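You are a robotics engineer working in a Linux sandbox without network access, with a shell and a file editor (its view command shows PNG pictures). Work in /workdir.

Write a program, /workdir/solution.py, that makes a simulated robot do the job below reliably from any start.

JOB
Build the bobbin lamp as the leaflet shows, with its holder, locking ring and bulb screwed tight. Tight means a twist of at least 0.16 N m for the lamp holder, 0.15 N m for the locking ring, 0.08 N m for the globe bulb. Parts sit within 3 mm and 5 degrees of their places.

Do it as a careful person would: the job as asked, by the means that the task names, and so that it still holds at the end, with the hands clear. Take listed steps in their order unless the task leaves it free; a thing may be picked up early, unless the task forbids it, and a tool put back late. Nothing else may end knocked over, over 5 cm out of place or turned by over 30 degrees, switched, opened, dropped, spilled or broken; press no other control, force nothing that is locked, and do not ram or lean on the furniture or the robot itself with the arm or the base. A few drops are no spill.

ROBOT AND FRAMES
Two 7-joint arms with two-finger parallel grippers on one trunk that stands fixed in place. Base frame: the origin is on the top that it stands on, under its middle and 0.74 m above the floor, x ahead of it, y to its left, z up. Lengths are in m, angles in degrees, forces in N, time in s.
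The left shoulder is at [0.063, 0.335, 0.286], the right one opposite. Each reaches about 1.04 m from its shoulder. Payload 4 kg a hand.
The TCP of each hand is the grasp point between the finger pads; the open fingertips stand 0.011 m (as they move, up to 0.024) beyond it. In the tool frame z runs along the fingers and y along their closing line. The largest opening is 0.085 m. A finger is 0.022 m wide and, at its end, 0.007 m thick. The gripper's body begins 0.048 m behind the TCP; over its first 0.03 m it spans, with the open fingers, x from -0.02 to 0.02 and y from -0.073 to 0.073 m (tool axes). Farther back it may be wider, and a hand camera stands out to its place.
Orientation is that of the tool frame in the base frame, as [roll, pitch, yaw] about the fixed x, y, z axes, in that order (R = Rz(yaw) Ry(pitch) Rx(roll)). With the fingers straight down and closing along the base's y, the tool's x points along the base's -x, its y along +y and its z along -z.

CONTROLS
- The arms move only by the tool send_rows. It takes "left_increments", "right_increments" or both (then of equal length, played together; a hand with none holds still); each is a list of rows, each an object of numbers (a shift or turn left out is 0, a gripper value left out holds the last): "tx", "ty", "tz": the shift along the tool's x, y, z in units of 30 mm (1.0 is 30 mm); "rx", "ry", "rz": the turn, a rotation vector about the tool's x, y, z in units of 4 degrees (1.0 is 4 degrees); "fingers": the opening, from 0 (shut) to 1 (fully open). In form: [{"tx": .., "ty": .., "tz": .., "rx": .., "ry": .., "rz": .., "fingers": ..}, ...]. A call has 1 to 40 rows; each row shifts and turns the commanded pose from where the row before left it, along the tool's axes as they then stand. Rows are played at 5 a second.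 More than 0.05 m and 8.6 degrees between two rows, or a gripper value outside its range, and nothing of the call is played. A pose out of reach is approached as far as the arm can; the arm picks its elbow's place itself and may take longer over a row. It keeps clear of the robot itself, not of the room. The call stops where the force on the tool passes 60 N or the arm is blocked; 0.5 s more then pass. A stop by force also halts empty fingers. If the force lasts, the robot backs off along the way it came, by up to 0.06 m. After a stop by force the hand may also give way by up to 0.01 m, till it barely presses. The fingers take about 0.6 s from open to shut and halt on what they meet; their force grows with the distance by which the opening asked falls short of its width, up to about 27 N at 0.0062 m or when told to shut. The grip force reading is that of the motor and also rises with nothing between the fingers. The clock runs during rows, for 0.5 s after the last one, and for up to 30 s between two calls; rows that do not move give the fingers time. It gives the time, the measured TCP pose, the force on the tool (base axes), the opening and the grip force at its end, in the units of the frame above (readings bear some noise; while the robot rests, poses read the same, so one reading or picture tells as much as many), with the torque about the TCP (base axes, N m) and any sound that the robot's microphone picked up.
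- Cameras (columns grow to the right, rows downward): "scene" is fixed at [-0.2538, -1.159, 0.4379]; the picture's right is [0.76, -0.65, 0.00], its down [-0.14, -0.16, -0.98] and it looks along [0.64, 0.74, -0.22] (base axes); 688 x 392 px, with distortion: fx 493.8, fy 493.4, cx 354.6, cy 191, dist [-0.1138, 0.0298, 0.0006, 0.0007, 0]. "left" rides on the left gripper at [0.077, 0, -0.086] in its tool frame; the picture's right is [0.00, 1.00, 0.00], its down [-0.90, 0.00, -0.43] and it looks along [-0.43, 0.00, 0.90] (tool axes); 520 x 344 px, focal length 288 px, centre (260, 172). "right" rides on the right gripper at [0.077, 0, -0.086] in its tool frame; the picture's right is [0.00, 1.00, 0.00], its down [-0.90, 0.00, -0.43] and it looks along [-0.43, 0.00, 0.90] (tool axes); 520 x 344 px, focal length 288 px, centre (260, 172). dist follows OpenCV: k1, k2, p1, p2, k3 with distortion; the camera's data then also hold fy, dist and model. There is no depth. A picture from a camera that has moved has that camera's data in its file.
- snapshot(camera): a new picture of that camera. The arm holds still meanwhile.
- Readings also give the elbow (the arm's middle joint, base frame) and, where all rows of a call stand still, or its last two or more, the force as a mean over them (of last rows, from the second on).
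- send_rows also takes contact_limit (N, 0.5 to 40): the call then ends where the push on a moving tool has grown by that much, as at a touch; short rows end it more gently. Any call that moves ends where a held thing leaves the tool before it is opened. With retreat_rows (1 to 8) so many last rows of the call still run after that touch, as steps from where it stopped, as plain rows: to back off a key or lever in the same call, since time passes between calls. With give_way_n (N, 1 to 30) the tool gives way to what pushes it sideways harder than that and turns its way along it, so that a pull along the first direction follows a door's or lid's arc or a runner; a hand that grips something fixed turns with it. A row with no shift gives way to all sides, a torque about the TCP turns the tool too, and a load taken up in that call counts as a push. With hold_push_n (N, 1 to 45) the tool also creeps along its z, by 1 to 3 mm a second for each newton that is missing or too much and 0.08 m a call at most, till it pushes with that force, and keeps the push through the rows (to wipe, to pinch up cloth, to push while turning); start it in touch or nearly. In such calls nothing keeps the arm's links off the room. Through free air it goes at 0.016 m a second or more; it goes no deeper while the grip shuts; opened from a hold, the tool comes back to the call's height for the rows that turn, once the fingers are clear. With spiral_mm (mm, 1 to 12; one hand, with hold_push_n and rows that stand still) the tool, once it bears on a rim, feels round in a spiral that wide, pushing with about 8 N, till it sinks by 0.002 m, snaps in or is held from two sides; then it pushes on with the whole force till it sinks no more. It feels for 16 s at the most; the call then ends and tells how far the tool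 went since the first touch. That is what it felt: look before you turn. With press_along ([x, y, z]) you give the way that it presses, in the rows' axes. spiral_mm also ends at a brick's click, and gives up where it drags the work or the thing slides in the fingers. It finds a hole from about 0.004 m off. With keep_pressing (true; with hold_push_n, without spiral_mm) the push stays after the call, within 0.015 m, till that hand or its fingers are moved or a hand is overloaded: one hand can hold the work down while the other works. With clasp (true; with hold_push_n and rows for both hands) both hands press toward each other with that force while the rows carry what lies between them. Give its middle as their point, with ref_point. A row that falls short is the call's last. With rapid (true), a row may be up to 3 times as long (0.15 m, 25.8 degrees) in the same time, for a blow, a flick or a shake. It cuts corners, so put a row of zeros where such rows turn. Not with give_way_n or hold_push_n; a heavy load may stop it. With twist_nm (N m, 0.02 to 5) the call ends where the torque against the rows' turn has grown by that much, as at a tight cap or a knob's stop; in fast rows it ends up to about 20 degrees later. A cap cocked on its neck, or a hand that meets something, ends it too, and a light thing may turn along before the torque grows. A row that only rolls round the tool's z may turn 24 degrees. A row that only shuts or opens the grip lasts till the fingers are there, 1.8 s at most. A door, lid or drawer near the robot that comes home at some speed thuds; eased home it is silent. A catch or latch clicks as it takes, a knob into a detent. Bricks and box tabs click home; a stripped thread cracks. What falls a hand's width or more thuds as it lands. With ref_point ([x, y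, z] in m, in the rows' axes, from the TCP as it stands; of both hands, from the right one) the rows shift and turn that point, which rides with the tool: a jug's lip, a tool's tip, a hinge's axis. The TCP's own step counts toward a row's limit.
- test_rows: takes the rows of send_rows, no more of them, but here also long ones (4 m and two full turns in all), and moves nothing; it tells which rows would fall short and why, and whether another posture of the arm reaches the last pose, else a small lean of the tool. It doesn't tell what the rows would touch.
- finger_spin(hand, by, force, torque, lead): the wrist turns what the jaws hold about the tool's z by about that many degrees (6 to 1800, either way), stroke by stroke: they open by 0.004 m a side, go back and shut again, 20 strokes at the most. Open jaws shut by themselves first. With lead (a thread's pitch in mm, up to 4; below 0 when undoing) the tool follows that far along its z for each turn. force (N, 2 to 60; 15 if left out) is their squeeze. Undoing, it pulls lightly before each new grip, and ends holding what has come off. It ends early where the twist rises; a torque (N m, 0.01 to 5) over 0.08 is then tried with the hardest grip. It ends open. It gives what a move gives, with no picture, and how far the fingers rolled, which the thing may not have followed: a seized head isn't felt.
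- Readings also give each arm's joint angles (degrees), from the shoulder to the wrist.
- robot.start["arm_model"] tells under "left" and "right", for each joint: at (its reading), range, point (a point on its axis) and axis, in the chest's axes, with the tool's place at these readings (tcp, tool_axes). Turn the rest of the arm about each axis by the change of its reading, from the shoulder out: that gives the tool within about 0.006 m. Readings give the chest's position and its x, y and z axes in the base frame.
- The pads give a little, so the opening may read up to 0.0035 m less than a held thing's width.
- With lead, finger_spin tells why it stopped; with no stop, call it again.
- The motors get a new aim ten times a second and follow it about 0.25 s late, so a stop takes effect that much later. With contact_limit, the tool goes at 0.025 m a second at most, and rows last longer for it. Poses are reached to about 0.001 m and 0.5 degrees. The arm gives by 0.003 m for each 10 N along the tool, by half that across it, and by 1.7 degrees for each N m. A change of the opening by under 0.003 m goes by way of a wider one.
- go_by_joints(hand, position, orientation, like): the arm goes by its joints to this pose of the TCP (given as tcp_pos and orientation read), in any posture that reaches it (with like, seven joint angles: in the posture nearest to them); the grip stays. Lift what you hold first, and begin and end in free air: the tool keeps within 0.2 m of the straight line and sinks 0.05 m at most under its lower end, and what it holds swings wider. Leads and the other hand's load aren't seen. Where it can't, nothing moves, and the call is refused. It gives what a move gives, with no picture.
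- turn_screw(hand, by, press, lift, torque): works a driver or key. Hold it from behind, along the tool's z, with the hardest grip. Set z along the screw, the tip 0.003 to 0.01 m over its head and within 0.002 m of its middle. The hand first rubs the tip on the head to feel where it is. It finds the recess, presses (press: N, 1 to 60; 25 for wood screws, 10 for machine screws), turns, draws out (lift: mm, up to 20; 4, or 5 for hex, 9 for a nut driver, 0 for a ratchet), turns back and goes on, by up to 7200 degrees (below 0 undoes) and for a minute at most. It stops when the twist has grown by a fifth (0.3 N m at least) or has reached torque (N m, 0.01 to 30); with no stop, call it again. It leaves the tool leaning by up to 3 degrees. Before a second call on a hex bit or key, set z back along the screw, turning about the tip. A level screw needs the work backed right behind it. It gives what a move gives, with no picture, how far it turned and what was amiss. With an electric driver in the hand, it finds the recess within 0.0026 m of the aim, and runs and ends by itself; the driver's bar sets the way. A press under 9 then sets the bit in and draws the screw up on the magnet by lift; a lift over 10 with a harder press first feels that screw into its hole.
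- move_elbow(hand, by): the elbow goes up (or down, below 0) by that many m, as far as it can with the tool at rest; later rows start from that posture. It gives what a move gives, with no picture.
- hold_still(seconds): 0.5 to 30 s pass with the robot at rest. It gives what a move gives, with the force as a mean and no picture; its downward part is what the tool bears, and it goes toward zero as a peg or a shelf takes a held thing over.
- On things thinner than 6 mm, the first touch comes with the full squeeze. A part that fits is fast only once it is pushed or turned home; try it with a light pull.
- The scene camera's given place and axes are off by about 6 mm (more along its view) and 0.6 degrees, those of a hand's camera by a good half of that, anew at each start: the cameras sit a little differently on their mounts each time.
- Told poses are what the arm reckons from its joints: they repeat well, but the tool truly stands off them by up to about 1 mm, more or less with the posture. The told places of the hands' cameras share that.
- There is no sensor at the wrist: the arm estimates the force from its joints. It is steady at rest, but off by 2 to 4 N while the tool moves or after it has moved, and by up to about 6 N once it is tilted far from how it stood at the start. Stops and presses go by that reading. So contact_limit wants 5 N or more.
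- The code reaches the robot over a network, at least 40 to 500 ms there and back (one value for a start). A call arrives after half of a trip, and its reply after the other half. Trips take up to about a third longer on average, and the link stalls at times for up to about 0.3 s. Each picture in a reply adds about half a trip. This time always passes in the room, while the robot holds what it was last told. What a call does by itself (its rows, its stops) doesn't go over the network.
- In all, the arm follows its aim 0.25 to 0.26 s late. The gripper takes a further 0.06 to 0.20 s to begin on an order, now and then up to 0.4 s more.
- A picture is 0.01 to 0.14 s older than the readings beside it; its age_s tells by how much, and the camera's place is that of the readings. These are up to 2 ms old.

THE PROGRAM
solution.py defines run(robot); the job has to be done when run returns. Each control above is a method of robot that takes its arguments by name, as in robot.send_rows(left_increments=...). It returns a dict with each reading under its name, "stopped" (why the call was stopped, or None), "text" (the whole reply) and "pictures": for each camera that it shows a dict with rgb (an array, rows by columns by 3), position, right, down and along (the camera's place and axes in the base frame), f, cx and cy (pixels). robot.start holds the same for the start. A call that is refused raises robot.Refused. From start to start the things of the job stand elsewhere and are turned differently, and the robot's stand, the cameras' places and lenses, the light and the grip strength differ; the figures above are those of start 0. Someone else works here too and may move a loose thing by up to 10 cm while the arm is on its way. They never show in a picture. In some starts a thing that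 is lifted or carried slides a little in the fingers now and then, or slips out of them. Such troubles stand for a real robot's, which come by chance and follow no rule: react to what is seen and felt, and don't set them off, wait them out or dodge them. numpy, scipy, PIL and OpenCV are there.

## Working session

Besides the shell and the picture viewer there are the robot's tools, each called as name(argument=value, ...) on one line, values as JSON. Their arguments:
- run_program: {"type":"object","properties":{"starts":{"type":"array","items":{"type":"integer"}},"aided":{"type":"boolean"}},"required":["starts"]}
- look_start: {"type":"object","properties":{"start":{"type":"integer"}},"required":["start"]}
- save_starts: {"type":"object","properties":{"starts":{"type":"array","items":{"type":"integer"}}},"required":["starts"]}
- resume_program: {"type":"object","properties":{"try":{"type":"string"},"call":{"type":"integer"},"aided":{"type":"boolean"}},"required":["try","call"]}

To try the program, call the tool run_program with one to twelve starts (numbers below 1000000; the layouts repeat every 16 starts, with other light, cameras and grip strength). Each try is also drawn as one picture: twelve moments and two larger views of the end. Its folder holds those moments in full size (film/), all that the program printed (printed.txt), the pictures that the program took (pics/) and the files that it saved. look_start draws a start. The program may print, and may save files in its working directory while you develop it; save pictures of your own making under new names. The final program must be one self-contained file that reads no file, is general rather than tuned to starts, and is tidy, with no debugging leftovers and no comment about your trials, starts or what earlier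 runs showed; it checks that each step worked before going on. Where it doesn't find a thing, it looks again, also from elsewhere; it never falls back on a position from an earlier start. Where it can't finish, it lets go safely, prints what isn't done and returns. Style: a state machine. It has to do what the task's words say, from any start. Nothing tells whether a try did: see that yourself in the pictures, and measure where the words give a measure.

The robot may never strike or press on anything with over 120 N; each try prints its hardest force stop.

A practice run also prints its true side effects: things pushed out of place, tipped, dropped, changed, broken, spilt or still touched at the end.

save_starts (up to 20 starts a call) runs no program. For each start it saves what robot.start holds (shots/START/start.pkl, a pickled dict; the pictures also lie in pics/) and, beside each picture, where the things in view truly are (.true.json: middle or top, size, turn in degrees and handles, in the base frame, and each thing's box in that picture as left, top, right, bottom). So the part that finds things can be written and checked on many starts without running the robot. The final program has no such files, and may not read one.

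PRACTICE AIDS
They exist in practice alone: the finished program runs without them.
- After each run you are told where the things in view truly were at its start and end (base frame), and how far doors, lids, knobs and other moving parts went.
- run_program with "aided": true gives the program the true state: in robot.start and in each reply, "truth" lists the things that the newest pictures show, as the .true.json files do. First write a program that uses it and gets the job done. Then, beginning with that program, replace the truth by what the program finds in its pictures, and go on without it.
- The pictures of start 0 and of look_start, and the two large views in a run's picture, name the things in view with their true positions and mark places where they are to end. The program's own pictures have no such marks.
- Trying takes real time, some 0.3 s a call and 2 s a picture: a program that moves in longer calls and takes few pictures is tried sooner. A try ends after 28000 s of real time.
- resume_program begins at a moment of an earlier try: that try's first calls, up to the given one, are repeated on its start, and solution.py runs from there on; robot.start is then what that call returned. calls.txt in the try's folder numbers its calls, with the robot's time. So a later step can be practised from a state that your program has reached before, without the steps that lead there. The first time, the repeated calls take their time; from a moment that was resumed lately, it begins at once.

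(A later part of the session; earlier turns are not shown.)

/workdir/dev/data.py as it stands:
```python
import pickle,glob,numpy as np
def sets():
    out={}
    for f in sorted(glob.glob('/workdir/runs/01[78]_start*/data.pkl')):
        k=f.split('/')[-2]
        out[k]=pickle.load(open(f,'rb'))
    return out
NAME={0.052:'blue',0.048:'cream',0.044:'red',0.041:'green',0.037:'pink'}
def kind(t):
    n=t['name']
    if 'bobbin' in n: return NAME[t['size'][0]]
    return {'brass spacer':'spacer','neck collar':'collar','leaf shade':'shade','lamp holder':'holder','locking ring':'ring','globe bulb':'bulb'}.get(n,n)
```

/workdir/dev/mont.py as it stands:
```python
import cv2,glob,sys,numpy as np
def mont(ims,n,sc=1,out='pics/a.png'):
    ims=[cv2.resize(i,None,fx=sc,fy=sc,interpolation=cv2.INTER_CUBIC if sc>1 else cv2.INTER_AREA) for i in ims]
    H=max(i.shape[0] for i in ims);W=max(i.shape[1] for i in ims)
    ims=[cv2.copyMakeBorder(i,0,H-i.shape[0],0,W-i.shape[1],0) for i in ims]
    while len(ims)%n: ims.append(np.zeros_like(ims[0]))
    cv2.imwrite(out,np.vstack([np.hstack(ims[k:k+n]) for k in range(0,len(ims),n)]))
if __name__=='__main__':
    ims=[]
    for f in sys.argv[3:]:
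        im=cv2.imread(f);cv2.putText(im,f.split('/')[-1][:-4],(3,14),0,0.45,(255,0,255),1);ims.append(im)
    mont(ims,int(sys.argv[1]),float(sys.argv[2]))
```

run_program(starts=[16,17,19,22], aided=true)

```text
start 16: the program ran to its end; ended at 663 s after 314 calls; force stops 0; side effects: none; picture: runs/021_start16/film.png
truly, at the start (base frame, m): wooden bobbin middle [0.533, -0.025, 0.02], turned 65.0 degrees; brass spacer middle [0.45, -0.276, 0.024], turned 0.0 degrees; wooden bobbin middle [0.28, -0.048, 0.022], turned 160.0 degrees; brass spacer middle [0.39, -0.276, 0.024], turned 0.0 degrees; wooden bobbin middle [0.366, -0.133, 0.022], turned 138.0 degrees; brass spacer middle [0.33, -0.276, 0.024], turned 0.0 degrees; wooden bobbin middle [0.646, -0.29, 0.022], turned -61.0 degrees; brass spacer middle [0.27, -0.276, 0.024], turned 0.0 degrees; wooden bobbin middle [0.391, -0.022, 0.017], turned -178.0 degrees; neck collar middle [0.483, -0.368, 0.006], turned 142.0 degrees; leaf shade middle [0.943, -0.081, 0.06], turned -38.0 degrees; lamp holder middle [0.911, -0.246, 0.041], turned 13.0 degrees; locking ring middle [0.515, -0.299, 0.018], turned 39.0 degrees; globe bulb middle [0.624, -0.046, 0.05], turned 7.0 degrees; lamp leaflet middle [0.605, 0.18, 0.133], turned 2.0 degrees; lamp plinth middle [0.58, -0.151, 0.103], turned 0.0 degrees
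truly, at the end (base frame, m): wooden bobbin middle [0.58, -0.151, 0.05], turned 62.0 degrees; brass spacer middle [0.581, -0.151, 0.064], turned -2.0 degrees; wooden bobbin middle [0.581, -0.151, 0.078], turned 152.0 degrees; brass spacer middle [0.581, -0.151, 0.092], turned 7.0 degrees; wooden bobbin middle [0.581, -0.151, 0.106], turned 157.0 degrees; brass spacer middle [0.58, -0.152, 0.119], turned 5.0 degrees; wooden bobbin middle [0.58, -0.151, 0.133], turned -58.0 degrees; brass spacer middle [0.579, -0.151, 0.147], turned 50.0 degrees; wooden bobbin middle [0.579, -0.152, 0.161], turned 44.0 degrees; leaf shade middle [0.58, -0.151, 0.241], turned -8.0 degrees; locking ring middle [0.58, -0.151, 0.226], turned 114.0 degrees; globe bulb middle [0.624, -0.046, 0.05], turned 7.0 degrees; lamp leaflet middle [0.605, 0.18, 0.133], turned 2.0 degrees; lamp plinth middle [0.58, -0.151, 0.103], turned -3.0 degrees
globe bulb: no free grasp, looking again
globe bulb: no free grasp, looking again
globe bulb: no free grasp, looking again
globe bulb: no free grasp, looking again
globe bulb: no free grasp, looking again
globe bulb: no free grasp, looking again
globe bulb: no free grasp, looking again
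globe bulb: no free grasp, looking again
globe bulb: no free grasp, looking again
Stopped, as the globe bulb went wrong too often. Not done: globe bulb.

start 17: the program ran to its end; ended at 805 s after 319 calls; force stops 0; side effects: none; picture: runs/021_start17/film.png
truly, at the start (base frame, m): wooden bobbin middle [0.21, -0.263, 0.022], turned -176.0 degrees; brass spacer middle [0.45, -0.276, 0.024], turned 0.0 degrees; wooden bobbin middle [0.459, -0.108, 0.022], turned 61.0 degrees; brass spacer middle [0.39, -0.276, 0.024], turned 0.0 degrees; wooden bobbin middle [0.658, -0.341, 0.017], turned 0.0 degrees; brass spacer middle [0.33, -0.276, 0.024], turned 0.0 degrees; wooden bobbin middle [0.561, -0.34, 0.017], turned 18.0 degrees; brass spacer middle [0.27, -0.276, 0.024], turned 0.0 degrees; wooden bobbin middle [0.326, -0.094, 0.022], turned -27.0 degrees; neck collar middle [0.26, -0.362, 0.006], turned 154.0 degrees; leaf shade middle [0.866, -0.072, 0.061], turned -105.0 degrees; lamp holder middle [0.732, -0.344, 0.029], turned 67.0 degrees; locking ring middle [0.698, -0.082, 0.018], turned -145.0 degrees; globe bulb middle [0.546, -0.254, 0.05], turned -117.0 degrees; lamp plinth middle [0.58, -0.151, 0.103], turned 0.0 degrees; lamp board middle [0.58, -0.181, 0.015], turned 0.0 degrees
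truly, at the end (base frame, m): wooden bobbin middle [0.58, -0.151, 0.05], turned 104.0 degrees; brass spacer middle [0.58, -0.151, 0.064], turned 21.0 degrees; wooden bobbin middle [0.581, -0.151, 0.078], turned 50.0 degrees; brass spacer middle [0.581, -0.151, 0.092], turned 10.0 degrees; wooden bobbin middle [0.581, -0.151, 0.106], turned 70.0 degrees; brass spacer middle [0.58, -0.152, 0.119], turned 16.0 degrees; wooden bobbin middle [0.58, -0.152, 0.133], turned 131.0 degrees; brass spacer middle [0.58, -0.151, 0.147], turned 50.0 degrees; wooden bobbin middle [0.581, -0.152, 0.161], turned -16.0 degrees; neck collar middle [0.581, -0.152, 0.177], turned 174.0 degrees; leaf shade middle [0.58, -0.151, 0.241], turned -73.0 degrees; locking ring middle [0.58, -0.151, 0.226], turned -141.0 degrees; globe bulb middle [0.58, -0.151, 0.263], turned -132.0 degrees; lamp leaflet middle [0.578, 0.212, 0.133], turned 8.0 degrees; lamp plinth middle [0.58, -0.151, 0.103], turned -3.0 degrees
locking ring: it does not go on
locking ring: it does not go on
locking ring: it does not go on
The lamp is built.

start 19: the program ran to its end; ended at 266 s after 139 calls; force stops 0; side effects: none; picture: runs/021_start19/film.png
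truly, at the start (base frame, m): wooden bobbin middle [0.201, -0.269, 0.022], turned 80.0 degrees; brass spacer middle [0.45, -0.276, 0.024], turned 0.0 degrees; wooden bobbin middle [0.185, -0.139, 0.022], turned -46.0 degrees; brass spacer middle [0.39, -0.276, 0.024], turned 0.0 degrees; wooden bobbin middle [0.265, -0.034, 0.022], turned -21.0 degrees; brass spacer middle [0.33, -0.276, 0.024], turned 0.0 degrees; wooden bobbin middle [0.598, -0.359, 0.01], turned 155.0 degrees; brass spacer middle [0.27, -0.276, 0.024], turned 0.0 degrees; wooden bobbin middle [0.429, -0.011, 0.01], turned 128.0 degrees; neck collar middle [0.257, -0.33, 0.018], turned -40.0 degrees; leaf shade middle [0.937, -0.203, 0.061], turned -88.0 degrees; lamp holder middle [0.69, -0.344, 0.029], turned -138.0 degrees; locking ring middle [0.746, -0.087, 0.018], turned -9.0 degrees; globe bulb middle [0.584, -0.043, 0.05], turned -127.0 degrees; lamp leaflet middle [0.634, 0.139, 0.133], turned 1.0 degrees; lamp plinth middle [0.58, -0.151, 0.103], turned 0.0 degrees
truly, at the end (base frame, m): wooden bobbin middle [0.579, -0.153, 0.05], turned -9.0 degrees; brass spacer middle [0.579, -0.153, 0.064], turned 16.0 degrees; wooden bobbin middle [0.579, -0.152, 0.078], turned -25.0 degrees; brass spacer middle [0.579, -0.152, 0.092], turned -16.0 degrees; wooden bobbin middle [0.265, -0.034, 0.022], turned -21.0 degrees; brass spacer middle [0.33, -0.276, 0.024], turned 0.0 degrees; wooden bobbin middle [0.598, -0.359, 0.01], turned 155.0 degrees; brass spacer middle [0.27, -0.276, 0.024], turned 0.0 degrees; wooden bobbin middle [0.429, -0.011, 0.01], turned 128.0 degrees; neck collar middle [0.257, -0.33, 0.018], turned -40.0 degrees; leaf shade middle [0.937, -0.203, 0.061], turned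 -88.0 degrees; lamp holder middle [0.69, -0.344, 0.029], turned -138.0 degrees; locking ring middle [0.746, -0.087, 0.018], turned -9.0 degrees; globe bulb middle [0.584, -0.043, 0.05], turned -127.0 degrees; lamp leaflet middle [0.634, 0.139, 0.133], turned 1.0 degrees; lamp plinth middle [0.579, -0.152, 0.103], turned 0.0 degrees
red bobbin: the fingers met something on the way down
red bobbin: the fingers met something on the way down
red bobbin: the fingers met something on the way down
red bobbin: the fingers met something on the way down
red bobbin: the fingers met something on the way down
red bobbin: the fingers met something on the way down
red bobbin: the fingers met something on the way down
red bobbin: the fingers met something on the way down
red bobbin: the fingers met something on the way down
Stopped, as the red bobbin went wrong too often. Not done: red bobbin, third spacer, green bobbin, fourth spacer, pink bobbin, neck collar, lamp holder, shade, locking ring, globe bulb.

start 22: the program ran to its end; ended at 432 s after 244 calls; force stops 0; side effects: none; picture: runs/021_start22/film.png
truly, at the start (base frame, m): wooden bobbin middle [0.187, -0.244, 0.022], turned 160.0 degrees; brass spacer middle [0.45, -0.276, 0.024], turned 0.0 degrees; wooden bobbin middle [0.372, -0.074, 0.022], turned -98.0 degrees; brass spacer middle [0.39, -0.276, 0.024], turned 0.0 degrees; wooden bobbin middle [0.464, -0.208, 0.022], turned -27.0 degrees; brass spacer middle [0.33, -0.276, 0.024], turned 0.0 degrees; wooden bobbin middle [0.469, -0.111, 0.022], turned 108.0 degrees; brass spacer middle [0.27, -0.276, 0.024], turned 0.0 degrees; wooden bobbin middle [0.367, -0.172, 0.022], turned -175.0 degrees; neck collar middle [0.249, -0.235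, 0.018], turned 83.0 degrees; leaf shade middle [0.9, -0.241, 0.061], turned 117.0 degrees; lamp holder middle [0.602, -0.365, 0.029], turned -180.0 degrees; locking ring middle [0.682, -0.027, 0.016], turned 150.0 degrees; globe bulb middle [0.528, -0.317, 0.05], turned 179.0 degrees; lamp leaflet middle [0.653, 0.147, 0.133], turned 0.0 degrees; lamp plinth middle [0.58, -0.151, 0.103], turned 0.0 degrees
truly, at the end (base frame, m): wooden bobbin middle [0.581, -0.151, 0.05], turned 66.0 degrees; brass spacer middle [0.58, -0.151, 0.064], turned 18.0 degrees; wooden bobbin middle [0.58, -0.151, 0.078], turned -102.0 degrees; brass spacer middle [0.58, -0.15, 0.092], turned 14.0 degrees; wooden bobbin middle [0.58, -0.152, 0.106], turned -32.0 degrees; brass spacer middle [0.58, -0.151, 0.119], turned 15.0 degrees; wooden bobbin middle [0.58, -0.152, 0.133], turned 104.0 degrees; brass spacer middle [0.581, -0.151, 0.147], turned -6.0 degrees; wooden bobbin middle [0.58, -0.151, 0.161], turned 180.0 degrees; neck collar middle [0.58, -0.151, 0.177], turned 76.0 degrees; leaf shade middle [0.9, -0.241, 0.061], turned 117.0 degrees; lamp holder middle [0.602, -0.365, 0.029], turned -180.0 degrees; locking ring middle [0.682, -0.026, 0.016], turned 150.0 degrees; globe bulb middle [0.528, -0.317, 0.05], turned 179.0 degrees; lamp plinth middle [0.58, -0.151, 0.103], turned 1.0 degrees; lamp leaflet middle [0.653, 0.147, 0.133], turned 0.0 degrees
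lamp holder: the fingers met something on the way down
lamp holder: the fingers met something on the way down
lamp holder: the fingers met something on the way down
lamp holder: the fingers met something on the way down
lamp holder: the fingers met something on the way down
lamp holder: the fingers met something on the way down
lamp holder: the fingers met something on the way down
lamp holder: the fingers met something on the way down
lamp holder: no free grasp, looking again
Stopped, as the lamp holder went wrong too often. Not done: lamp holder, shade, locking ring, globe bulb.
```

```bash
cd /workdir && cut -c1-230 runs/021_start17/log.txt | awk '/CHOOSE holder/{f=1} f'
```

```text
  313 CHOOSE holder #188 
  313 APPROACH holder #188 
  313    plan a-0 roll31 held(0.0,0.0,31.4) way(0.0,0.0,1.0)
  317    #190 seen True (731,-345,29) s0.88 err(-0.6,-1.0,-0.0) tilt 0/0
  317 CLOSE_IN holder #190 
  319    #192 seen True (731,-345,29) s0.79 err(-0.6,-1.4,-0.1) tilt 0/0
  322 GRASP holder #193 
  324    shut w27.2 off (0.2,0.7,1.1)
  326 CARRY holder #197 
  330    #199 load True s0.77 (-2.3,0.1,32.9) a-1 err(-0.7,-1.4,-0.7) tilt 1/0 w27.2
  330    post (580.8,-151.6) err(-0.2,-0.6)
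  330 INSERT holder #199 
  333    open at z216.3 off (-0.9,-0.1,-0.7) F (-3.0,-1.6,-0.4)
  335 SCREW holder #202 
  399    #204 finger_spin (580.3,-151.1,246.6) F (0.6,-0.6,0.7) w41.3 q (39,38,38,69,-22,80,-168) fingers rolled: 900.0 strokes: 6 
  426    #206 finger_spin (580.3,-151.2,246.5) F (0.1,-0.1,0.5) w40.8 q (30,36,22,69,-13,78,-110) fingers rolled: 144.0 strokes: 3 stopped: the twist at the wrist rose to the torque asked for 
  438    #208 finger_spin (580.1,-151.2,245.4) F (0.3,-1.7,0.6) w40.8 q (31,36,22,69,-13,78,-111) fingers rolled: 1.0 strokes: 2 stopped: the twist at the wrist rose to the torque asked for 
  438 CHECK holder #208 q3=22
  440 CHOOSE shade #210 q3=23
  440 APPROACH shade #210 q3=23
  440    plan a-20 roll-33 held(-17.3,-84.0,56.5) way(-0.3,0.1,0.9)
  445    #212 seen True (866,-73,62) s0.89 err(-0.0,-1.1,0.9) tilt 0/0
  445 CLOSE_IN shade #212 q3=12
  447    #214 seen True (866,-73,61) s0.78 err(-0.4,-1.1,0.3) tilt 0/0
  450 GRASP shade #215 q3=11
  451    shut w4.8 off (-0.1,-0.4,-1.4)
  454 CARRY shade #219 q3=12
  458    #221 load True s0.79 (-15.3,-84.5,54.5) a-20 err(0.1,-0.4,-0.8) tilt 2/1 w4.8
  458    post (580.3,-151.6) err(-0.7,-0.6)
  458 INSERT shade #221 
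  463    open at z240.9 off (-0.1,-0.8,-1.0) F (-0.4,0.9,-0.6)
  464 CHECK shade #225 
  465 CHOOSE ring #227 
  465 APPROACH ring #227 
  465    plan a20 roll89 held(6.0,0.0,19.3) way(-0.2,0.6,0.7)
  472    #229 seen True (698,-83,18) s0.84 err(0.4,-1.4,0.2) tilt 0/0
  472 CLOSE_IN ring #229 
  474    #231 seen True (699,-83,19) s0.78 err(1.0,-0.6,0.9) tilt 0/0
  474    plan a20 roll89 held(3.0,0.0,19.3) way(-0.2,0.6,0.7)
  477 GRASP ring #232 
  479    shut w42.8 off (-0.1,-1.1,-1.3)
  482 CARRY ring #236 
  490    #238 load True s0.93 (3.2,0.1,17.6) a19 err(-0.5,0.0,0.8) tilt 1/0 w42.8
  490    post (580.5,-151.6) err(-0.5,-0.6)
  490 INSERT ring #238 
  495    #241 send_rows (581.2,-153.7,254.4) F (0.2,1.4,-0.9) w42.8 q (8,40,-1,61,-17,86,-67) stopped in row 3 (right hand): the force on the tool changed by as much as was asked; the commanded pose now lies on the row's line, as 
  496   !! FAILED it does not go on
  499 CARRY ring #243 
  500    #245 load True s0.93 (2.8,0.0,17.6) a10 err(-0.4,-0.1,1.2) tilt 8/7 w42.8
  500    post (580.7,-151.9) err(-0.3,-0.9)
  500 INSERT ring #245 
  521    #248 send_rows (581.9,-153.5,259.2) F (0.8,-3.4,8.2) w42.8 q (14,38,0,61,-9,85,-62) the right tool went since the first touch: [-0.0011, 0.0002, -0.0068] 
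  522    #249 send_rows (581.8,-153.3,257.8) F (1.2,-2.4,0.5) w42.8 q (14,38,0,61,-9,85,-62) stopped in row 3 (right hand): the force on the tool changed by as much as was asked; the commanded pose now lies on the row's line, as f
  523    #250 send_rows (581.8,-153.3,257.9) F (0.3,-2.9,1.8) w42.8 q (14,38,0,62,-9,84,-62) stopped in row 2 (right hand): the force on the tool changed by as much as was asked; the commanded pose now lies on the row's line, as f
  523   !! FAILED it does not go on
  525 CARRY ring #251 
  531    #253 load True s0.71 (2.9,0.1,14.6) a-21 err(1.2,-0.7,1.3) tilt 31/31 w42.8
  531    post (580.9,-151.7) err(0.9,-0.7)
  531 CARRY ring #253 q3=-20
  531 SET_DOWN ring #253 q3=-20
  539    #255 send_rows (737.3,-235.5,45.5) F (-0.4,-0.2,0.3) w42.8 q (13,71,-15,36,34,80,70) stopped in row 9 (right hand): the force on the tool changed by as much as was asked; the commanded pose now lies on the row's line, as 
  539    open at z30.8 off (0.0,0.0,0.0) F (-0.4,-0.2,0.3)
  542 SEARCH ring #257 q3=-15
  549 CHOOSE ring #259 
  549 APPROACH ring #259 
  549    plan a-0 roll-17 held(0.0,0.0,19.3) way(0.0,0.0,1.0)
  553    #261 seen True (738,-245,18) s0.83 err(-0.6,-1.2,0.1) tilt 0/0
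  553 CLOSE_IN ring #261 q3=-12
  555    #263 seen True (738,-245,18) s0.62 err(-0.9,-1.2,0.5) tilt 0/0
  558 GRASP ring #264 q3=-11
  559    shut w42.0 off (0.4,0.5,0.2)
  562 CARRY ring #268 q3=-13
  566    #270 load True s0.91 (-1.3,0.0,18.7) a-0 err(-0.1,-1.3,1.5) tilt 1/0 w42.0
  566    post (580.8,-151.9) err(0.8,-0.9)
  566 INSERT ring #270 q3=-21
  570    #272 send_rows (583.4,-150.4,267.6) F (0.8,-0.7,1.7) w42.0 q (9,37,-20,64,12,81,-12) stopped in row 7 (right hand): the force on the tool changed by as much as was asked; the commanded pose now lies on the row's line, as 
  573    #273 send_rows (581.1,-150.8,257.0) F (-0.9,-1.3,2.2) w41.6 q (9,37,-20,65,12,80,-12) the right tool went since the first touch: [-0.0022, -0.0005, -0.0096] stopped in row 3 (right hand): it sank and bears again, or is he
  574    #274 send_rows (581.1,-150.8,256.6) F (-1.3,-1.0,0.7) w41.6 q (9,37,-19,65,12,80,-12) stopped in row 2 (right hand): the force on the tool changed by as much as was asked; the commanded pose now lies on the row's line, as
  576    #275 send_rows (581.3,-151.0,256.2) F (-1.1,-0.6,0.8) w41.6 q (9,37,-19,65,12,80,-12) stopped in row 2 (right hand): the force on the tool changed by as much as was asked; the commanded pose now lies on the row's line, as
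  576   !! FAILED it does not go on
  578 CARRY ring #276 q3=-19
  579    #278 load True s0.88 (-1.7,-0.0,18.1) a-11 err(0.6,-0.8,1.3) tilt 11/11 w41.6
  579    post (580.9,-152.0) err(0.9,-1.0)
  579 CARRY ring #278 q3=-19
  581    #280 load True s0.89 (-1.8,-0.1,18.2) a-12 err(0.1,-0.5,0.9) tilt 1/1 w41.6
  581    post (581.1,-152.0) err(1.1,-1.0)
  581 INSERT ring #280 q3=-20
  585    #282 send_rows (580.2,-151.5,267.6) F (0.7,-0.2,1.4) w41.6 q (9,28,-18,80,13,63,-14) stopped in row 7 (right hand): the force on the tool changed by as much as was asked; the commanded pose now lies on the row's line, as 
  591    #283 send_rows (577.2,-152.0,251.8) F (-1.0,1.1,1.1) w41.6 q (8,28,-18,83,12,59,-14) the right tool went since the first touch: [-0.0028, -0.0006, -0.0157] stopped in row 3 (right hand): it sank and bears again, or is hel
  593    open at z233.5 off (-0.1,0.0,3.0) F (-2.1,0.6,4.8)
  594 SCREW ring #286 q3=-18
  665    #289 finger_spin (579.6,-151.8,245.1) F (-0.1,-0.6,0.2) w62.0 q (14,36,-8,68,4,76,-12) fingers rolled: 721.0 strokes: 7 stopped: the twist at the wrist rose to the torque asked for 
  678    #291 finger_spin (580.9,-151.4,245.0) F (0.8,-0.9,0.3) w62.0 q (15,36,-7,68,4,76,-14) fingers rolled: 0.0 strokes: 2 stopped: the twist at the wrist rose to the torque asked for 
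  678 CHECK ring #291 
  680 CHOOSE bulb #293 
  680 APPROACH bulb #293 
  680    plan a80 roll-162 held(0.0,0.0,13.3) way(-0.0,-0.3,0.9)
  688    #295 seen False (547,-253,65) s0.75 err(0.6,0.6,0.1) tilt 0/0
  688 APPROACH bulb #295 q3=20
  688    plan a30 roll-68 held(0.0,0.0,13.3) way(0.3,-0.4,0.9)
  694    #297 seen True (545,-254,65) s0.74 err(-0.7,0.3,0.1) tilt 0/0
  694 CLOSE_IN bulb #297 
  695    #299 seen True (546,-254,66) s0.62 err(-0.3,-0.2,0.9) tilt 0/0
  698 GRASP bulb #300 
  700    shut w44.4 off (0.8,0.4,-0.4)
  703 CARRY bulb #304 
  707    #306 load True s0.56 (-1.0,0.2,12.8) a31 err(0.0,-0.7,1.1) tilt 1/0 w44.4
  707    post (580.6,-152.1) err(0.6,-1.1)
  707 INSERT bulb #306 
  713    open at z285.0 off (-0.8,0.9,3.1) F (-0.3,-1.1,6.9)
  714 SCREW bulb #311 
  786    #314 finger_spin (579.8,-151.7,292.2) F (0.0,0.1,0.3) w64.3 q (19,34,1,63,-1,83,-37) fingers rolled: 711.0 strokes: 6 stopped: the twist at the wrist rose to the torque asked for 
  800    #316 finger_spin (580.6,-151.9,291.2) F (-0.9,-0.5,0.1) w63.3 q (20,34,3,62,-1,84,-44) fingers rolled: 2.0 strokes: 2 stopped: the twist at the wrist rose to the torque asked for 
  800 CHECK bulb #316 
  801 CHOOSE  #318 
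  801 LEAVE  #318 
  805 real 2346 s, cpu 33 s
```

```bash
cd /workdir && cut -c1-230 runs/021_start19/log.txt | awk '/CHOOSE red/{f=1} f' | head -34; echo ......; cut -c1-230 runs/021_start22/log.txt | awk '/CHOOSE holder/{f=1} f' | head -34
```

```text
  180 CHOOSE red #85 
  180 APPROACH red #85 
  180    plan a-0 roll-35 held(0.0,0.0,15.7) way(0.0,0.0,1.0)
  185    #87 seen True (266,-35,22) s0.80 err(0.8,-1.0,-0.1) tilt 0/0
  185 CLOSE_IN red #87 q3=-11
  187    #89 seen True (265,-35,22) s0.74 err(0.2,-0.8,-0.1) tilt 0/0
  190   !! FAILED the fingers met something on the way down
  192 APPROACH red #91 q3=-11
  194    #93 seen True (266,-35,22) s0.80 err(0.7,-0.6,-0.2) tilt 0/0
  194 CLOSE_IN red #93 q3=-11
  196    #95 seen True (265,-35,22) s0.74 err(0.1,-0.9,-0.1) tilt 0/0
  199   !! FAILED the fingers met something on the way down
  201 APPROACH red #97 q3=-11
  202    #99 seen True (265,-34,22) s0.80 err(0.4,-0.5,-0.2) tilt 0/0
  202 CLOSE_IN red #99 q3=-10
  204    #101 seen True (265,-35,22) s0.74 err(-0.0,-0.8,-0.1) tilt 0/0
  208   !! FAILED the fingers met something on the way down
  210 APPROACH red #103 q3=-10
  211    #105 seen True (266,-35,22) s0.81 err(0.7,-0.6,-0.1) tilt 0/0
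  211 CLOSE_IN red #105 q3=-10
  214    #107 seen True (265,-35,22) s0.76 err(-0.1,-0.8,-0.2) tilt 0/0
  216   !! FAILED the fingers met something on the way down
  218 APPROACH red #109 q3=-10
  220    #111 seen True (266,-35,22) s0.81 err(0.9,-0.9,-0.2) tilt 0/0
  220 CLOSE_IN red #111 q3=-10
  222    #113 seen True (265,-35,22) s0.73 err(0.3,-0.6,-0.0) tilt 0/0
  225   !! FAILED the fingers met something on the way down
  227 APPROACH red #115 q3=-10
  228    #117 seen True (265,-35,22) s0.80 err(0.5,-0.6,-0.2) tilt 0/0
  228 CLOSE_IN red #117 q3=-10
  231    #119 seen True (265,-35,22) s0.74 err(-0.0,-1.0,-0.3) tilt 0/0
  234   !! FAILED the fingers met something on the way down
  236 APPROACH red #121 q3=-10
  237    #123 seen True (266,-35,22) s0.77 err(0.7,-0.5,-0.1) tilt 0/0
......
  349 CHOOSE holder #190 
  349 APPROACH holder #190 
  349    plan a-0 roll14 held(0.0,0.0,31.4) way(0.0,0.0,1.0)
  353    #192 seen True (602,-366,29) s0.86 err(0.2,-0.9,-0.0) tilt 0/0
  353 CLOSE_IN holder #192 
  355    #194 seen True (602,-366,29) s0.32 err(-0.1,-1.3,-0.0) tilt 0/0
  358   !! FAILED the fingers met something on the way down
  360 APPROACH holder #196 
  362    #198 seen True (602,-366,29) s0.89 err(0.2,-1.3,-0.0) tilt 0/0
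  362 CLOSE_IN holder #198 
  364    #200 seen True (602,-366,29) s0.30 err(-0.1,-1.3,-0.1) tilt 0/0
  367   !! FAILED the fingers met something on the way down
  369 APPROACH holder #202 
  370    #204 seen True (602,-366,29) s0.91 err(0.0,-1.2,-0.1) tilt 0/0
  370 CLOSE_IN holder #204 
  373    #206 seen True (602,-366,29) s0.31 err(-0.1,-1.4,-0.1) tilt 0/0
  376   !! FAILED the fingers met something on the way down
  378 APPROACH holder #208 
  379    #210 seen True (602,-366,29) s0.91 err(0.3,-1.1,-0.1) tilt 0/0
  379 CLOSE_IN holder #210 
  382    #212 seen True (602,-366,29) s0.30 err(-0.3,-1.1,-0.0) tilt 0/0
  385   !! FAILED the fingers met something on the way down
  386 APPROACH holder #214 
  388    #216 seen True (602,-366,29) s0.89 err(0.4,-1.1,-0.0) tilt 0/0
  388 CLOSE_IN holder #216 
  390    #218 seen True (602,-366,29) s0.33 err(-0.1,-1.3,-0.1) tilt 0/0
  393   !! FAILED the fingers met something on the way down
  395 APPROACH holder #220 
  396    #222 seen True (602,-366,29) s0.85 err(0.2,-1.1,-0.0) tilt 0/0
  396 CLOSE_IN holder #222 
  399    #224 seen True (602,-366,29) s0.30 err(-0.2,-1.2,0.1) tilt 0/0
  402   !! FAILED the fingers met something on the way down
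  404 APPROACH holder #226 
  405    #228 seen True (602,-366,29) s0.88 err(0.3,-1.1,-0.0) tilt 0/0
```

```bash
cd /workdir && ls runs/021_start19; sed -n 86,92p runs/021_start19/calls.txt | cut -c1-400; grep -n "off (" runs/021_start19/log.txt | cut -c1-120; grep "#[0-9]* send_rows" runs/021_start19/log.txt | cut -c1-420
```

```text
calls.txt
film
film.png
log.txt
pics
printed.txt
solution.py
views.pkl
86 184.8 s send_rows
87 185.0 s snapshot
88 187.1 s send_rows
89 187.3 s snapshot
90 190.4 s send_rows
91 192.1 s send_rows
92 193.7 s send_rows
15:   51    shut w53.6 off (-0.3,0.1,-0.2)
20:   68    open at z91.7 off (-0.6,1.4,0.3) F (-4.5,0.8,1.9)
29:   83    shut w27.9 off (0.1,0.3,0.1)
36:  100    open at z127.0 off (0.0,0.0,0.0) F (-1.9,-0.7,1.9)
46:  116    shut w49.1 off (-0.0,0.5,-0.7)
51:  131    open at z132.6 off (-0.3,0.6,0.5) F (-2.4,2.4,2.4)
60:  145    shut w27.3 off (-0.6,-0.3,-0.2)
67:  176    open at z127.7 off (0.0,0.0,0.0) F (4.6,-0.9,8.4)
    2    #1 send_rows (435.3,-446.8,358.9) F (-1.3,0.0,0.9) w85.3 q (35,20,74,86,-19,88,-141)  [0.1651, 0.3309, 0.6929]
   92    #47 send_rows (583.4,-151.7,217.6) F (-0.3,1.2,0.0) w27.9 q (18,35,-1,74,1,68,-4) stopped in row 7 (right hand): the force on the tool changed by as much as was asked; the commanded pose now lies on the row's line, as far along as the tool got 
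  100    #48 send_rows (580.9,-150.9,146.0) F (-1.9,-0.7,1.9) w27.9 q (18,39,-1,81,1,58,-5) the right tool went since the first touch: [-0.0025, 0.0009, -0.0716] stopped in row 3 (right hand): it sank and bears again, or is held from two sides; the commanded pose is now the measured one 
  154    #81 send_rows (581.5,-152.6,216.9) F (-2.0,0.2,0.5) w27.3 q (16,35,-4,74,3,68,-6) stopped in row 6 (right hand): the force on the tool changed by as much as was asked; the commanded pose now lies on the row's line, as far along as the tool got 
  176    #82 send_rows (577.5,-151.6,146.0) F (4.6,-0.9,8.4) w27.3 q (16,38,-4,82,3,56,-7) the right tool went since the first touch: [-0.0029, 0.0, 0.0002] 
```

```bash
cd /workdir && cut -c1-200 runs/021_start16/log.txt | awk '/CHOOSE holder/{f=1} f' | grep -v "CLOSE_IN\|GRASP\|INSERT\|CHECK\|CARRY" | head -60; grep -h "real" runs/021*/log.txt; nproc; cat dev/t6.py
```

```text
  292 CHOOSE holder #190 
  292 APPROACH holder #190 
  292    plan a-30 roll4 held(-8.0,0.0,33.2) way(0.0,0.0,1.0)
  296    #192 seen True (910,-247,41) s0.78 err(-0.7,-0.9,-0.0) tilt 0/0
  298    #194 seen True (910,-246,41) s0.77 err(-0.6,-0.5,0.1) tilt 0/0
  302    shut w26.8 off (0.6,0.5,-0.3)
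  309    #201 load True s0.72 (-8.5,-0.4,33.4) a-29 err(-0.8,-1.3,-0.8) tilt 0/0 w26.8
  309    post (579.2,-152.1) err(-0.8,-1.1)
  313    open at z215.7 off (-0.0,0.8,0.2) F (-1.2,1.8,-1.4)
  314 SCREW holder #205 
  381    #208 finger_spin (580.2,-151.4,246.6) F (0.0,1.7,-0.7) w40.8 q (38,38,38,70,-22,79,-167) fingers rolled: 900.0 strokes: 6 
  407    #210 finger_spin (580.1,-151.5,245.8) F (0.4,0.6,-2.1) w40.8 q (31,37,23,68,-14,78,-114) fingers rolled: 143.0 strokes: 3 stopped: the twist at the wrist rose to the torque asked for 
  420    #212 finger_spin (579.7,-152.3,246.1) F (1.8,0.2,-1.0) w40.0 q (32,36,24,69,-14,78,-117) fingers rolled: 1.0 strokes: 2 stopped: the twist at the wrist rose to the torque asked for 
  421 CHOOSE shade #214 q3=25
  421 APPROACH shade #214 q3=25
  421    plan a-40 roll-10 held(-32.5,-84.0,47.7) way(-0.6,0.1,0.8)
  427    #216 seen True (942,-80,59) s0.69 err(-0.5,-0.1,-0.5) tilt 5/5
  429    #218 seen True (942,-81,60) s0.72 err(-1.2,-0.5,0.4) tilt 5/5
  433    shut w5.2 off (-1.1,-0.7,-0.8)
  441    #225 load True s0.82 (-29.5,-85.0,46.6) a-40 err(-1.2,-1.1,0.1) tilt 2/2 w5.2
  441    post (579.2,-152.0) err(-0.8,-1.0)
  446    open at z241.3 off (0.1,-0.2,-0.4) F (1.9,0.6,-1.2)
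  449 CHOOSE ring #231 q3=-22
  449 APPROACH ring #231 q3=-22
  449    plan a-0 roll-74 held(0.0,0.0,19.3) way(0.0,0.0,1.0)
  455    #233 seen True (515,-299,18) s0.67 err(-0.3,-0.3,-0.2) tilt 0/0
  457    #235 seen True (514,-299,18) s0.65 err(-0.7,0.1,-0.1) tilt 0/0
  461    shut w42.8 off (-0.3,-0.2,-0.1)
  468    #242 load True s0.91 (-0.4,-0.6,18.8) a-2 err(-0.9,-0.4,0.6) tilt 2/0 w42.8
  468    post (579.6,-152.1) err(-0.4,-1.1)
  472    #244 send_rows (580.0,-152.5,267.0) F (-0.2,1.0,0.1) w42.8 q (11,35,-15,67,9,78,-10) stopped in row 7 (right hand): the force on the tool changed by as much as was asked; the commanded pose n
  475    #245 send_rows (578.9,-151.4,250.7) F (0.3,1.4,-0.1) w42.8 q (11,35,-14,69,9,75,-10) the right tool went since the first touch: [-0.0004, 0.0008, -0.0153] stopped in row 3 (right hand): it sa
  475    open at z231.9 off (0.0,0.0,0.0) F (0.3,1.4,-0.1)
  476 SCREW ring #246 q3=-14
  545    #248 finger_spin (579.4,-151.1,246.4) F (0.3,1.2,-2.1) w63.6 q (17,36,-4,68,3,77,-21) fingers rolled: 731.0 strokes: 7 stopped: the twist at the wrist rose to the torque asked for 
  558    #250 finger_spin (579.6,-151.2,245.7) F (2.5,0.1,-1.1) w61.6 q (17,36,-3,68,2,76,-25) fingers rolled: 1.0 strokes: 2 stopped: the twist at the wrist rose to the torque asked for 
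  560 CHOOSE bulb #252 
  560 APPROACH bulb #252 
  560    plan a30 roll83 held(0.0,0.0,13.3) way(-0.2,0.5,0.9)
  566    #254 seen True (624,-49,65) s0.39 err(0.3,-2.7,-0.2) tilt 0/0
  568    #256 seen False (624,-49,65) s0.39 err(0.3,-2.7,-0.2) tilt 0/0
  570 APPROACH bulb #257 
  570    NO PLAN
  570   !! FAILED no free grasp, looking again
  570 SEARCH bulb #257 
  573 CHOOSE bulb #259 q3=-14
  573 APPROACH bulb #259 q3=-14
  573    plan a20 roll73 held(0.0,0.0,13.3) way(-0.1,0.3,0.9)
  576    #261 seen True (624,-48,65) s0.46 err(-0.1,-2.1,-0.1) tilt 0/0
  576    plan a30 roll83 held(0.0,0.0,13.3) way(-0.2,0.5,0.9)
  579    #263 seen False (624,-48,65) s0.46 err(-0.1,-2.1,-0.1) tilt 0/0
  580 APPROACH bulb #264 q3=-9
  580    NO PLAN
  580   !! FAILED no free grasp, looking again
  580 SEARCH bulb #264 q3=-9
  584 CHOOSE bulb #266 q3=-15
  584 APPROACH bulb #266 q3=-15
  584    plan a20 roll73 held(0.0,0.0,13.3) way(-0.1,0.3,0.9)
  588    #268 seen True (624,-48,65) s0.47 err(-0.1,-2.2,-0.1) tilt 0/0
  588    plan a30 roll83 held(0.0,0.0,13.3) way(-0.2,0.5,0.9)
  663 real 1671 s, cpu 38 s
  805 real 2346 s, cpu 33 s
  266 real 459 s, cpu 22 s
  432 real 991 s, cpu 34 s
2
from tl import *
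import time,json,base1
# check posture against the old ik, then plan every step on the saved surveys
rng=np.random.default_rng(0)
for i in range(3):
    P=Pose(rng.uniform([.3,-.3,.05],[.7,0,.3]),facing(rng.uniform(100,280),rng.uniform(-30,10)))
    print(posture(P)[0].round(1),base1.ik(P.place,P.axes)[0].round(1),turn_between(P,reachable(bearing(P))).round(2))
for k,d in sets().items():
    if len(sys.argv)>1 and k[-2:] not in sys.argv[1:] or (k[:3]=='018' and '34' not in k): continue
    vs,m,b,p,sh=calib(d)
    J=Job.__new__(Job);J.bench=Bench(b,p,find_leaflet(vs[:7]));J.stock=Stock(J.bench);J.lamp=[Part('rod',Pose(p.of([0,0,ROD_TOP])))];J.todo=list(STEPS);J.load=None
    class A:aim=OVERVIEW[1]
    J.arm=A
    for v in vs[:7]:J.stock.update(v,J.wanted(),J.lamp)
    o=[]
    while J.todo:
        t0=time.time();J.choose();g=J.plan_for_target();t1=time.time()-t0
        if g:
            ld=g.hold;H=ld.part.pose;J.stock.forget(J.target);pl=J.placing_on_post(ld,J.room())
            tilt=-np.degrees(np.arctan2(H.z[0],-H.z[2]))
            o.append('%s a%.0f r%.0f %s %.1fs'%(J.step.kind[:3],tilt,bearing(g.lane[0])[5],'c%.0f r%.0f'%(pl.cost,bearing(Pose(J.on_post(0),pl.axes))[5]) if pl else 'STAGE',t1))
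        else:o.append('%s NONE %.1fs'%(J.step.kind,t1))
        J.lamp.append(Part(J.step.kind,Pose(J.on_post(J.step.seat))));J.todo.pop(0)
    print(k[-2:],' | '.join(o))
```

View /workdir/runs/021_start17/film.png

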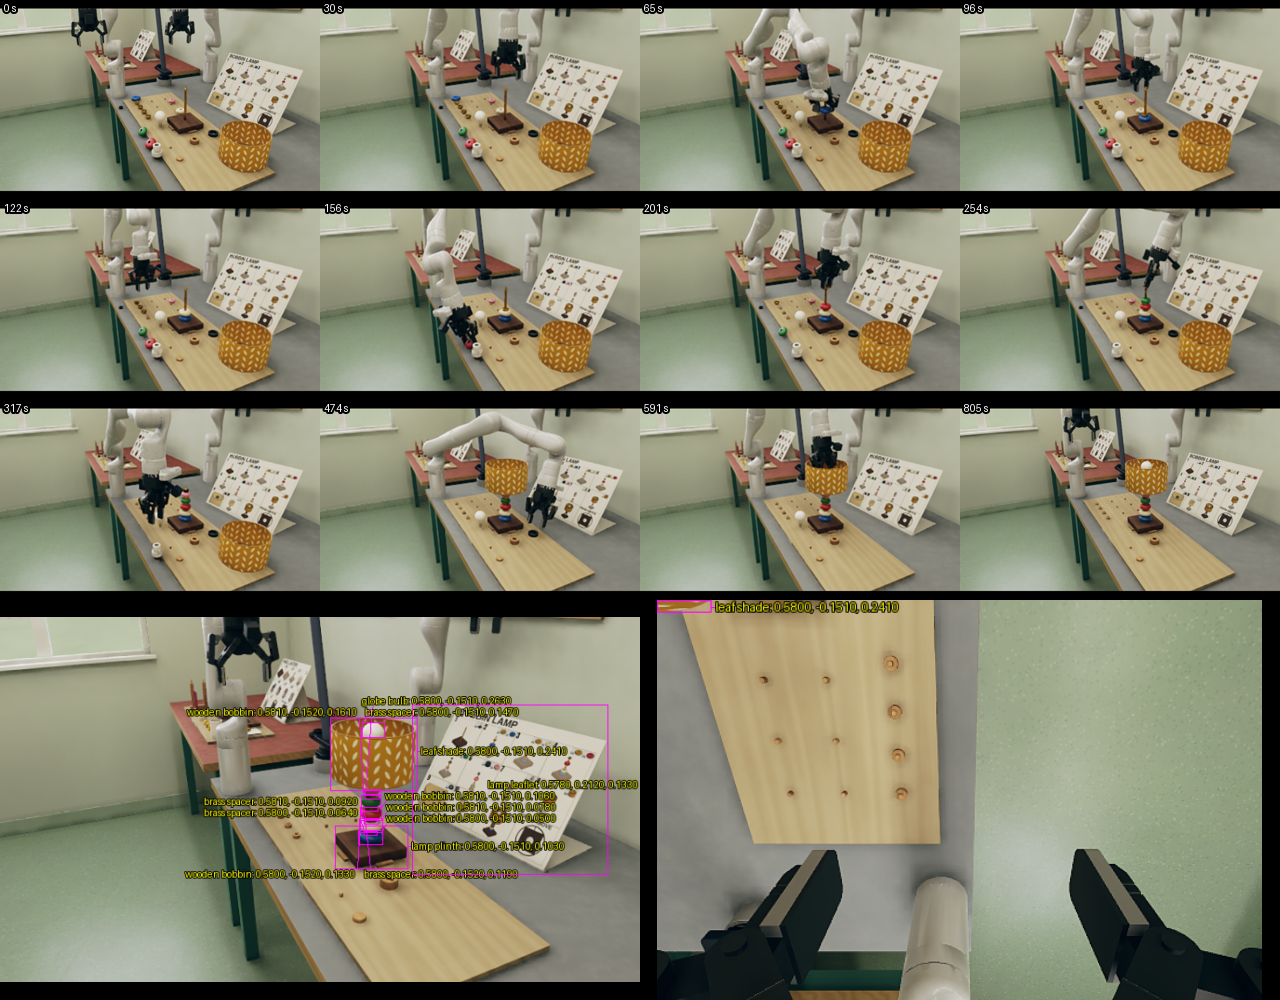

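```bash
cd /workdir/dev && SC=3 W=320 N=4 python vw.py 021:16/254,256,259,261,263 021:22/194 021:17/295,299 && echo ok
```

```text
ok
```

View /workdir/pics/a.png

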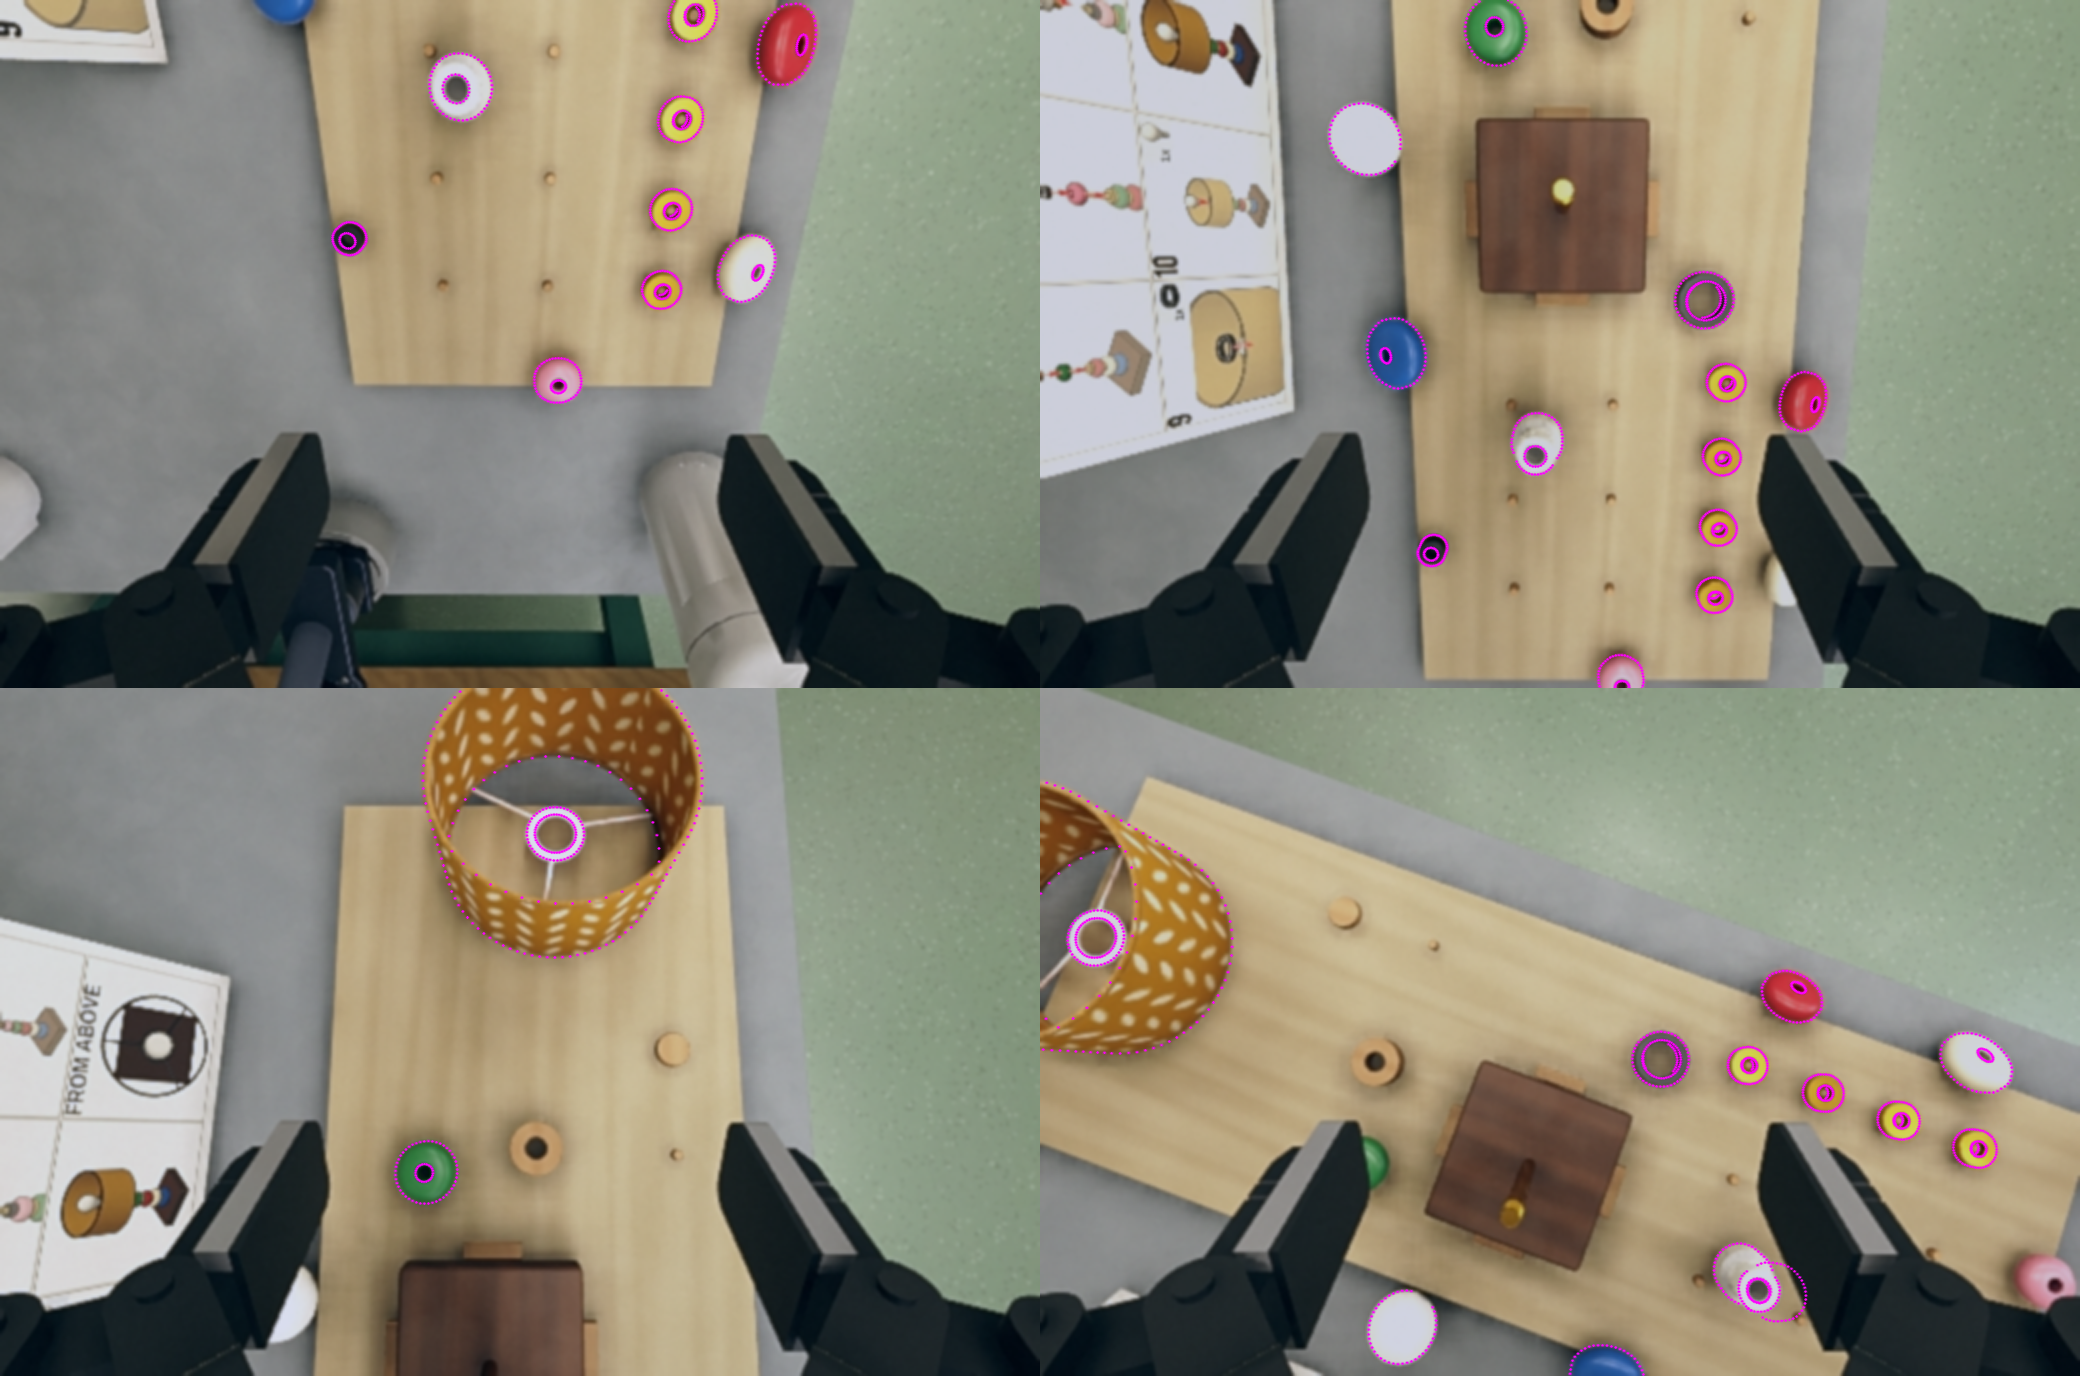

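```bash
cd /workdir && cat dev/tl.py; ls -lt pics | head -4
```

```text
import sys;sys.path.insert(0,'/workdir/dev')
from data import *
from lamp import *
from mont import mont
np.set_printoptions(precision=4,suppress=True,linewidth=200)
def mk(e):
    o=e['o'];hand=Pose(np.array(o['right_tcp_pos']),Rotation.from_euler('xyz',o['right_orientation'],degrees=True).as_matrix())
    return View(e['pic'],hand,o['right_gripper_width'])
def show(v,sc=1):
    im=np.clip(v.rgb[...,::-1]*165,0,255).astype('u1')
    return cv2.resize(im,None,fx=sc,fy=sc,interpolation=cv2.INTER_CUBIC)
def dots(im,px,col,sc=1,r=1):
    for p in px: cv2.circle(im,tuple(np.round(((np.clip(p,-999,2000)+.5)*sc-.5)*16).astype(int)),int(r*16),col,-1,cv2.LINE_AA,4)
def views_of(d,n=7):
    vs=[mk(e) for e in d]
    ms=[v.hand.inverse()*v.told for v in vs[:7]]
    M=Pose(np.mean([m.place for m in ms],0),Rotation.from_matrix([m.axes for m in ms]).mean().as_matrix())
    for v in vs:
        v.hand=v.told*M.inverse();g=board_gains(v);v.balance(g if g is not None else np.full(3,1/160));v.remount(np.zeros(6),12)
    return vs
def calib(d):
    vs=views_of(d)
    b=rectangle(vs[:4],'beech',0.012,BOARD_SIZE);p=rectangle(vs[:4],'walnut',0.04,(0.12,0.12))
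    m,b,p,sh=calibrate(vs[:7],b,p)
    for v in vs: v.remount(m,3)
    return vs,m,b,p,sh
total 20720
-rw-r--r-- 1 agent agent 2691556 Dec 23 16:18 a.png
-rw-r--r-- 1 agent agent 3153682 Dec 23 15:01 b.png
-rw-r--r-- 1 agent agent 2051626 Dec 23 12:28 right_1.png
```

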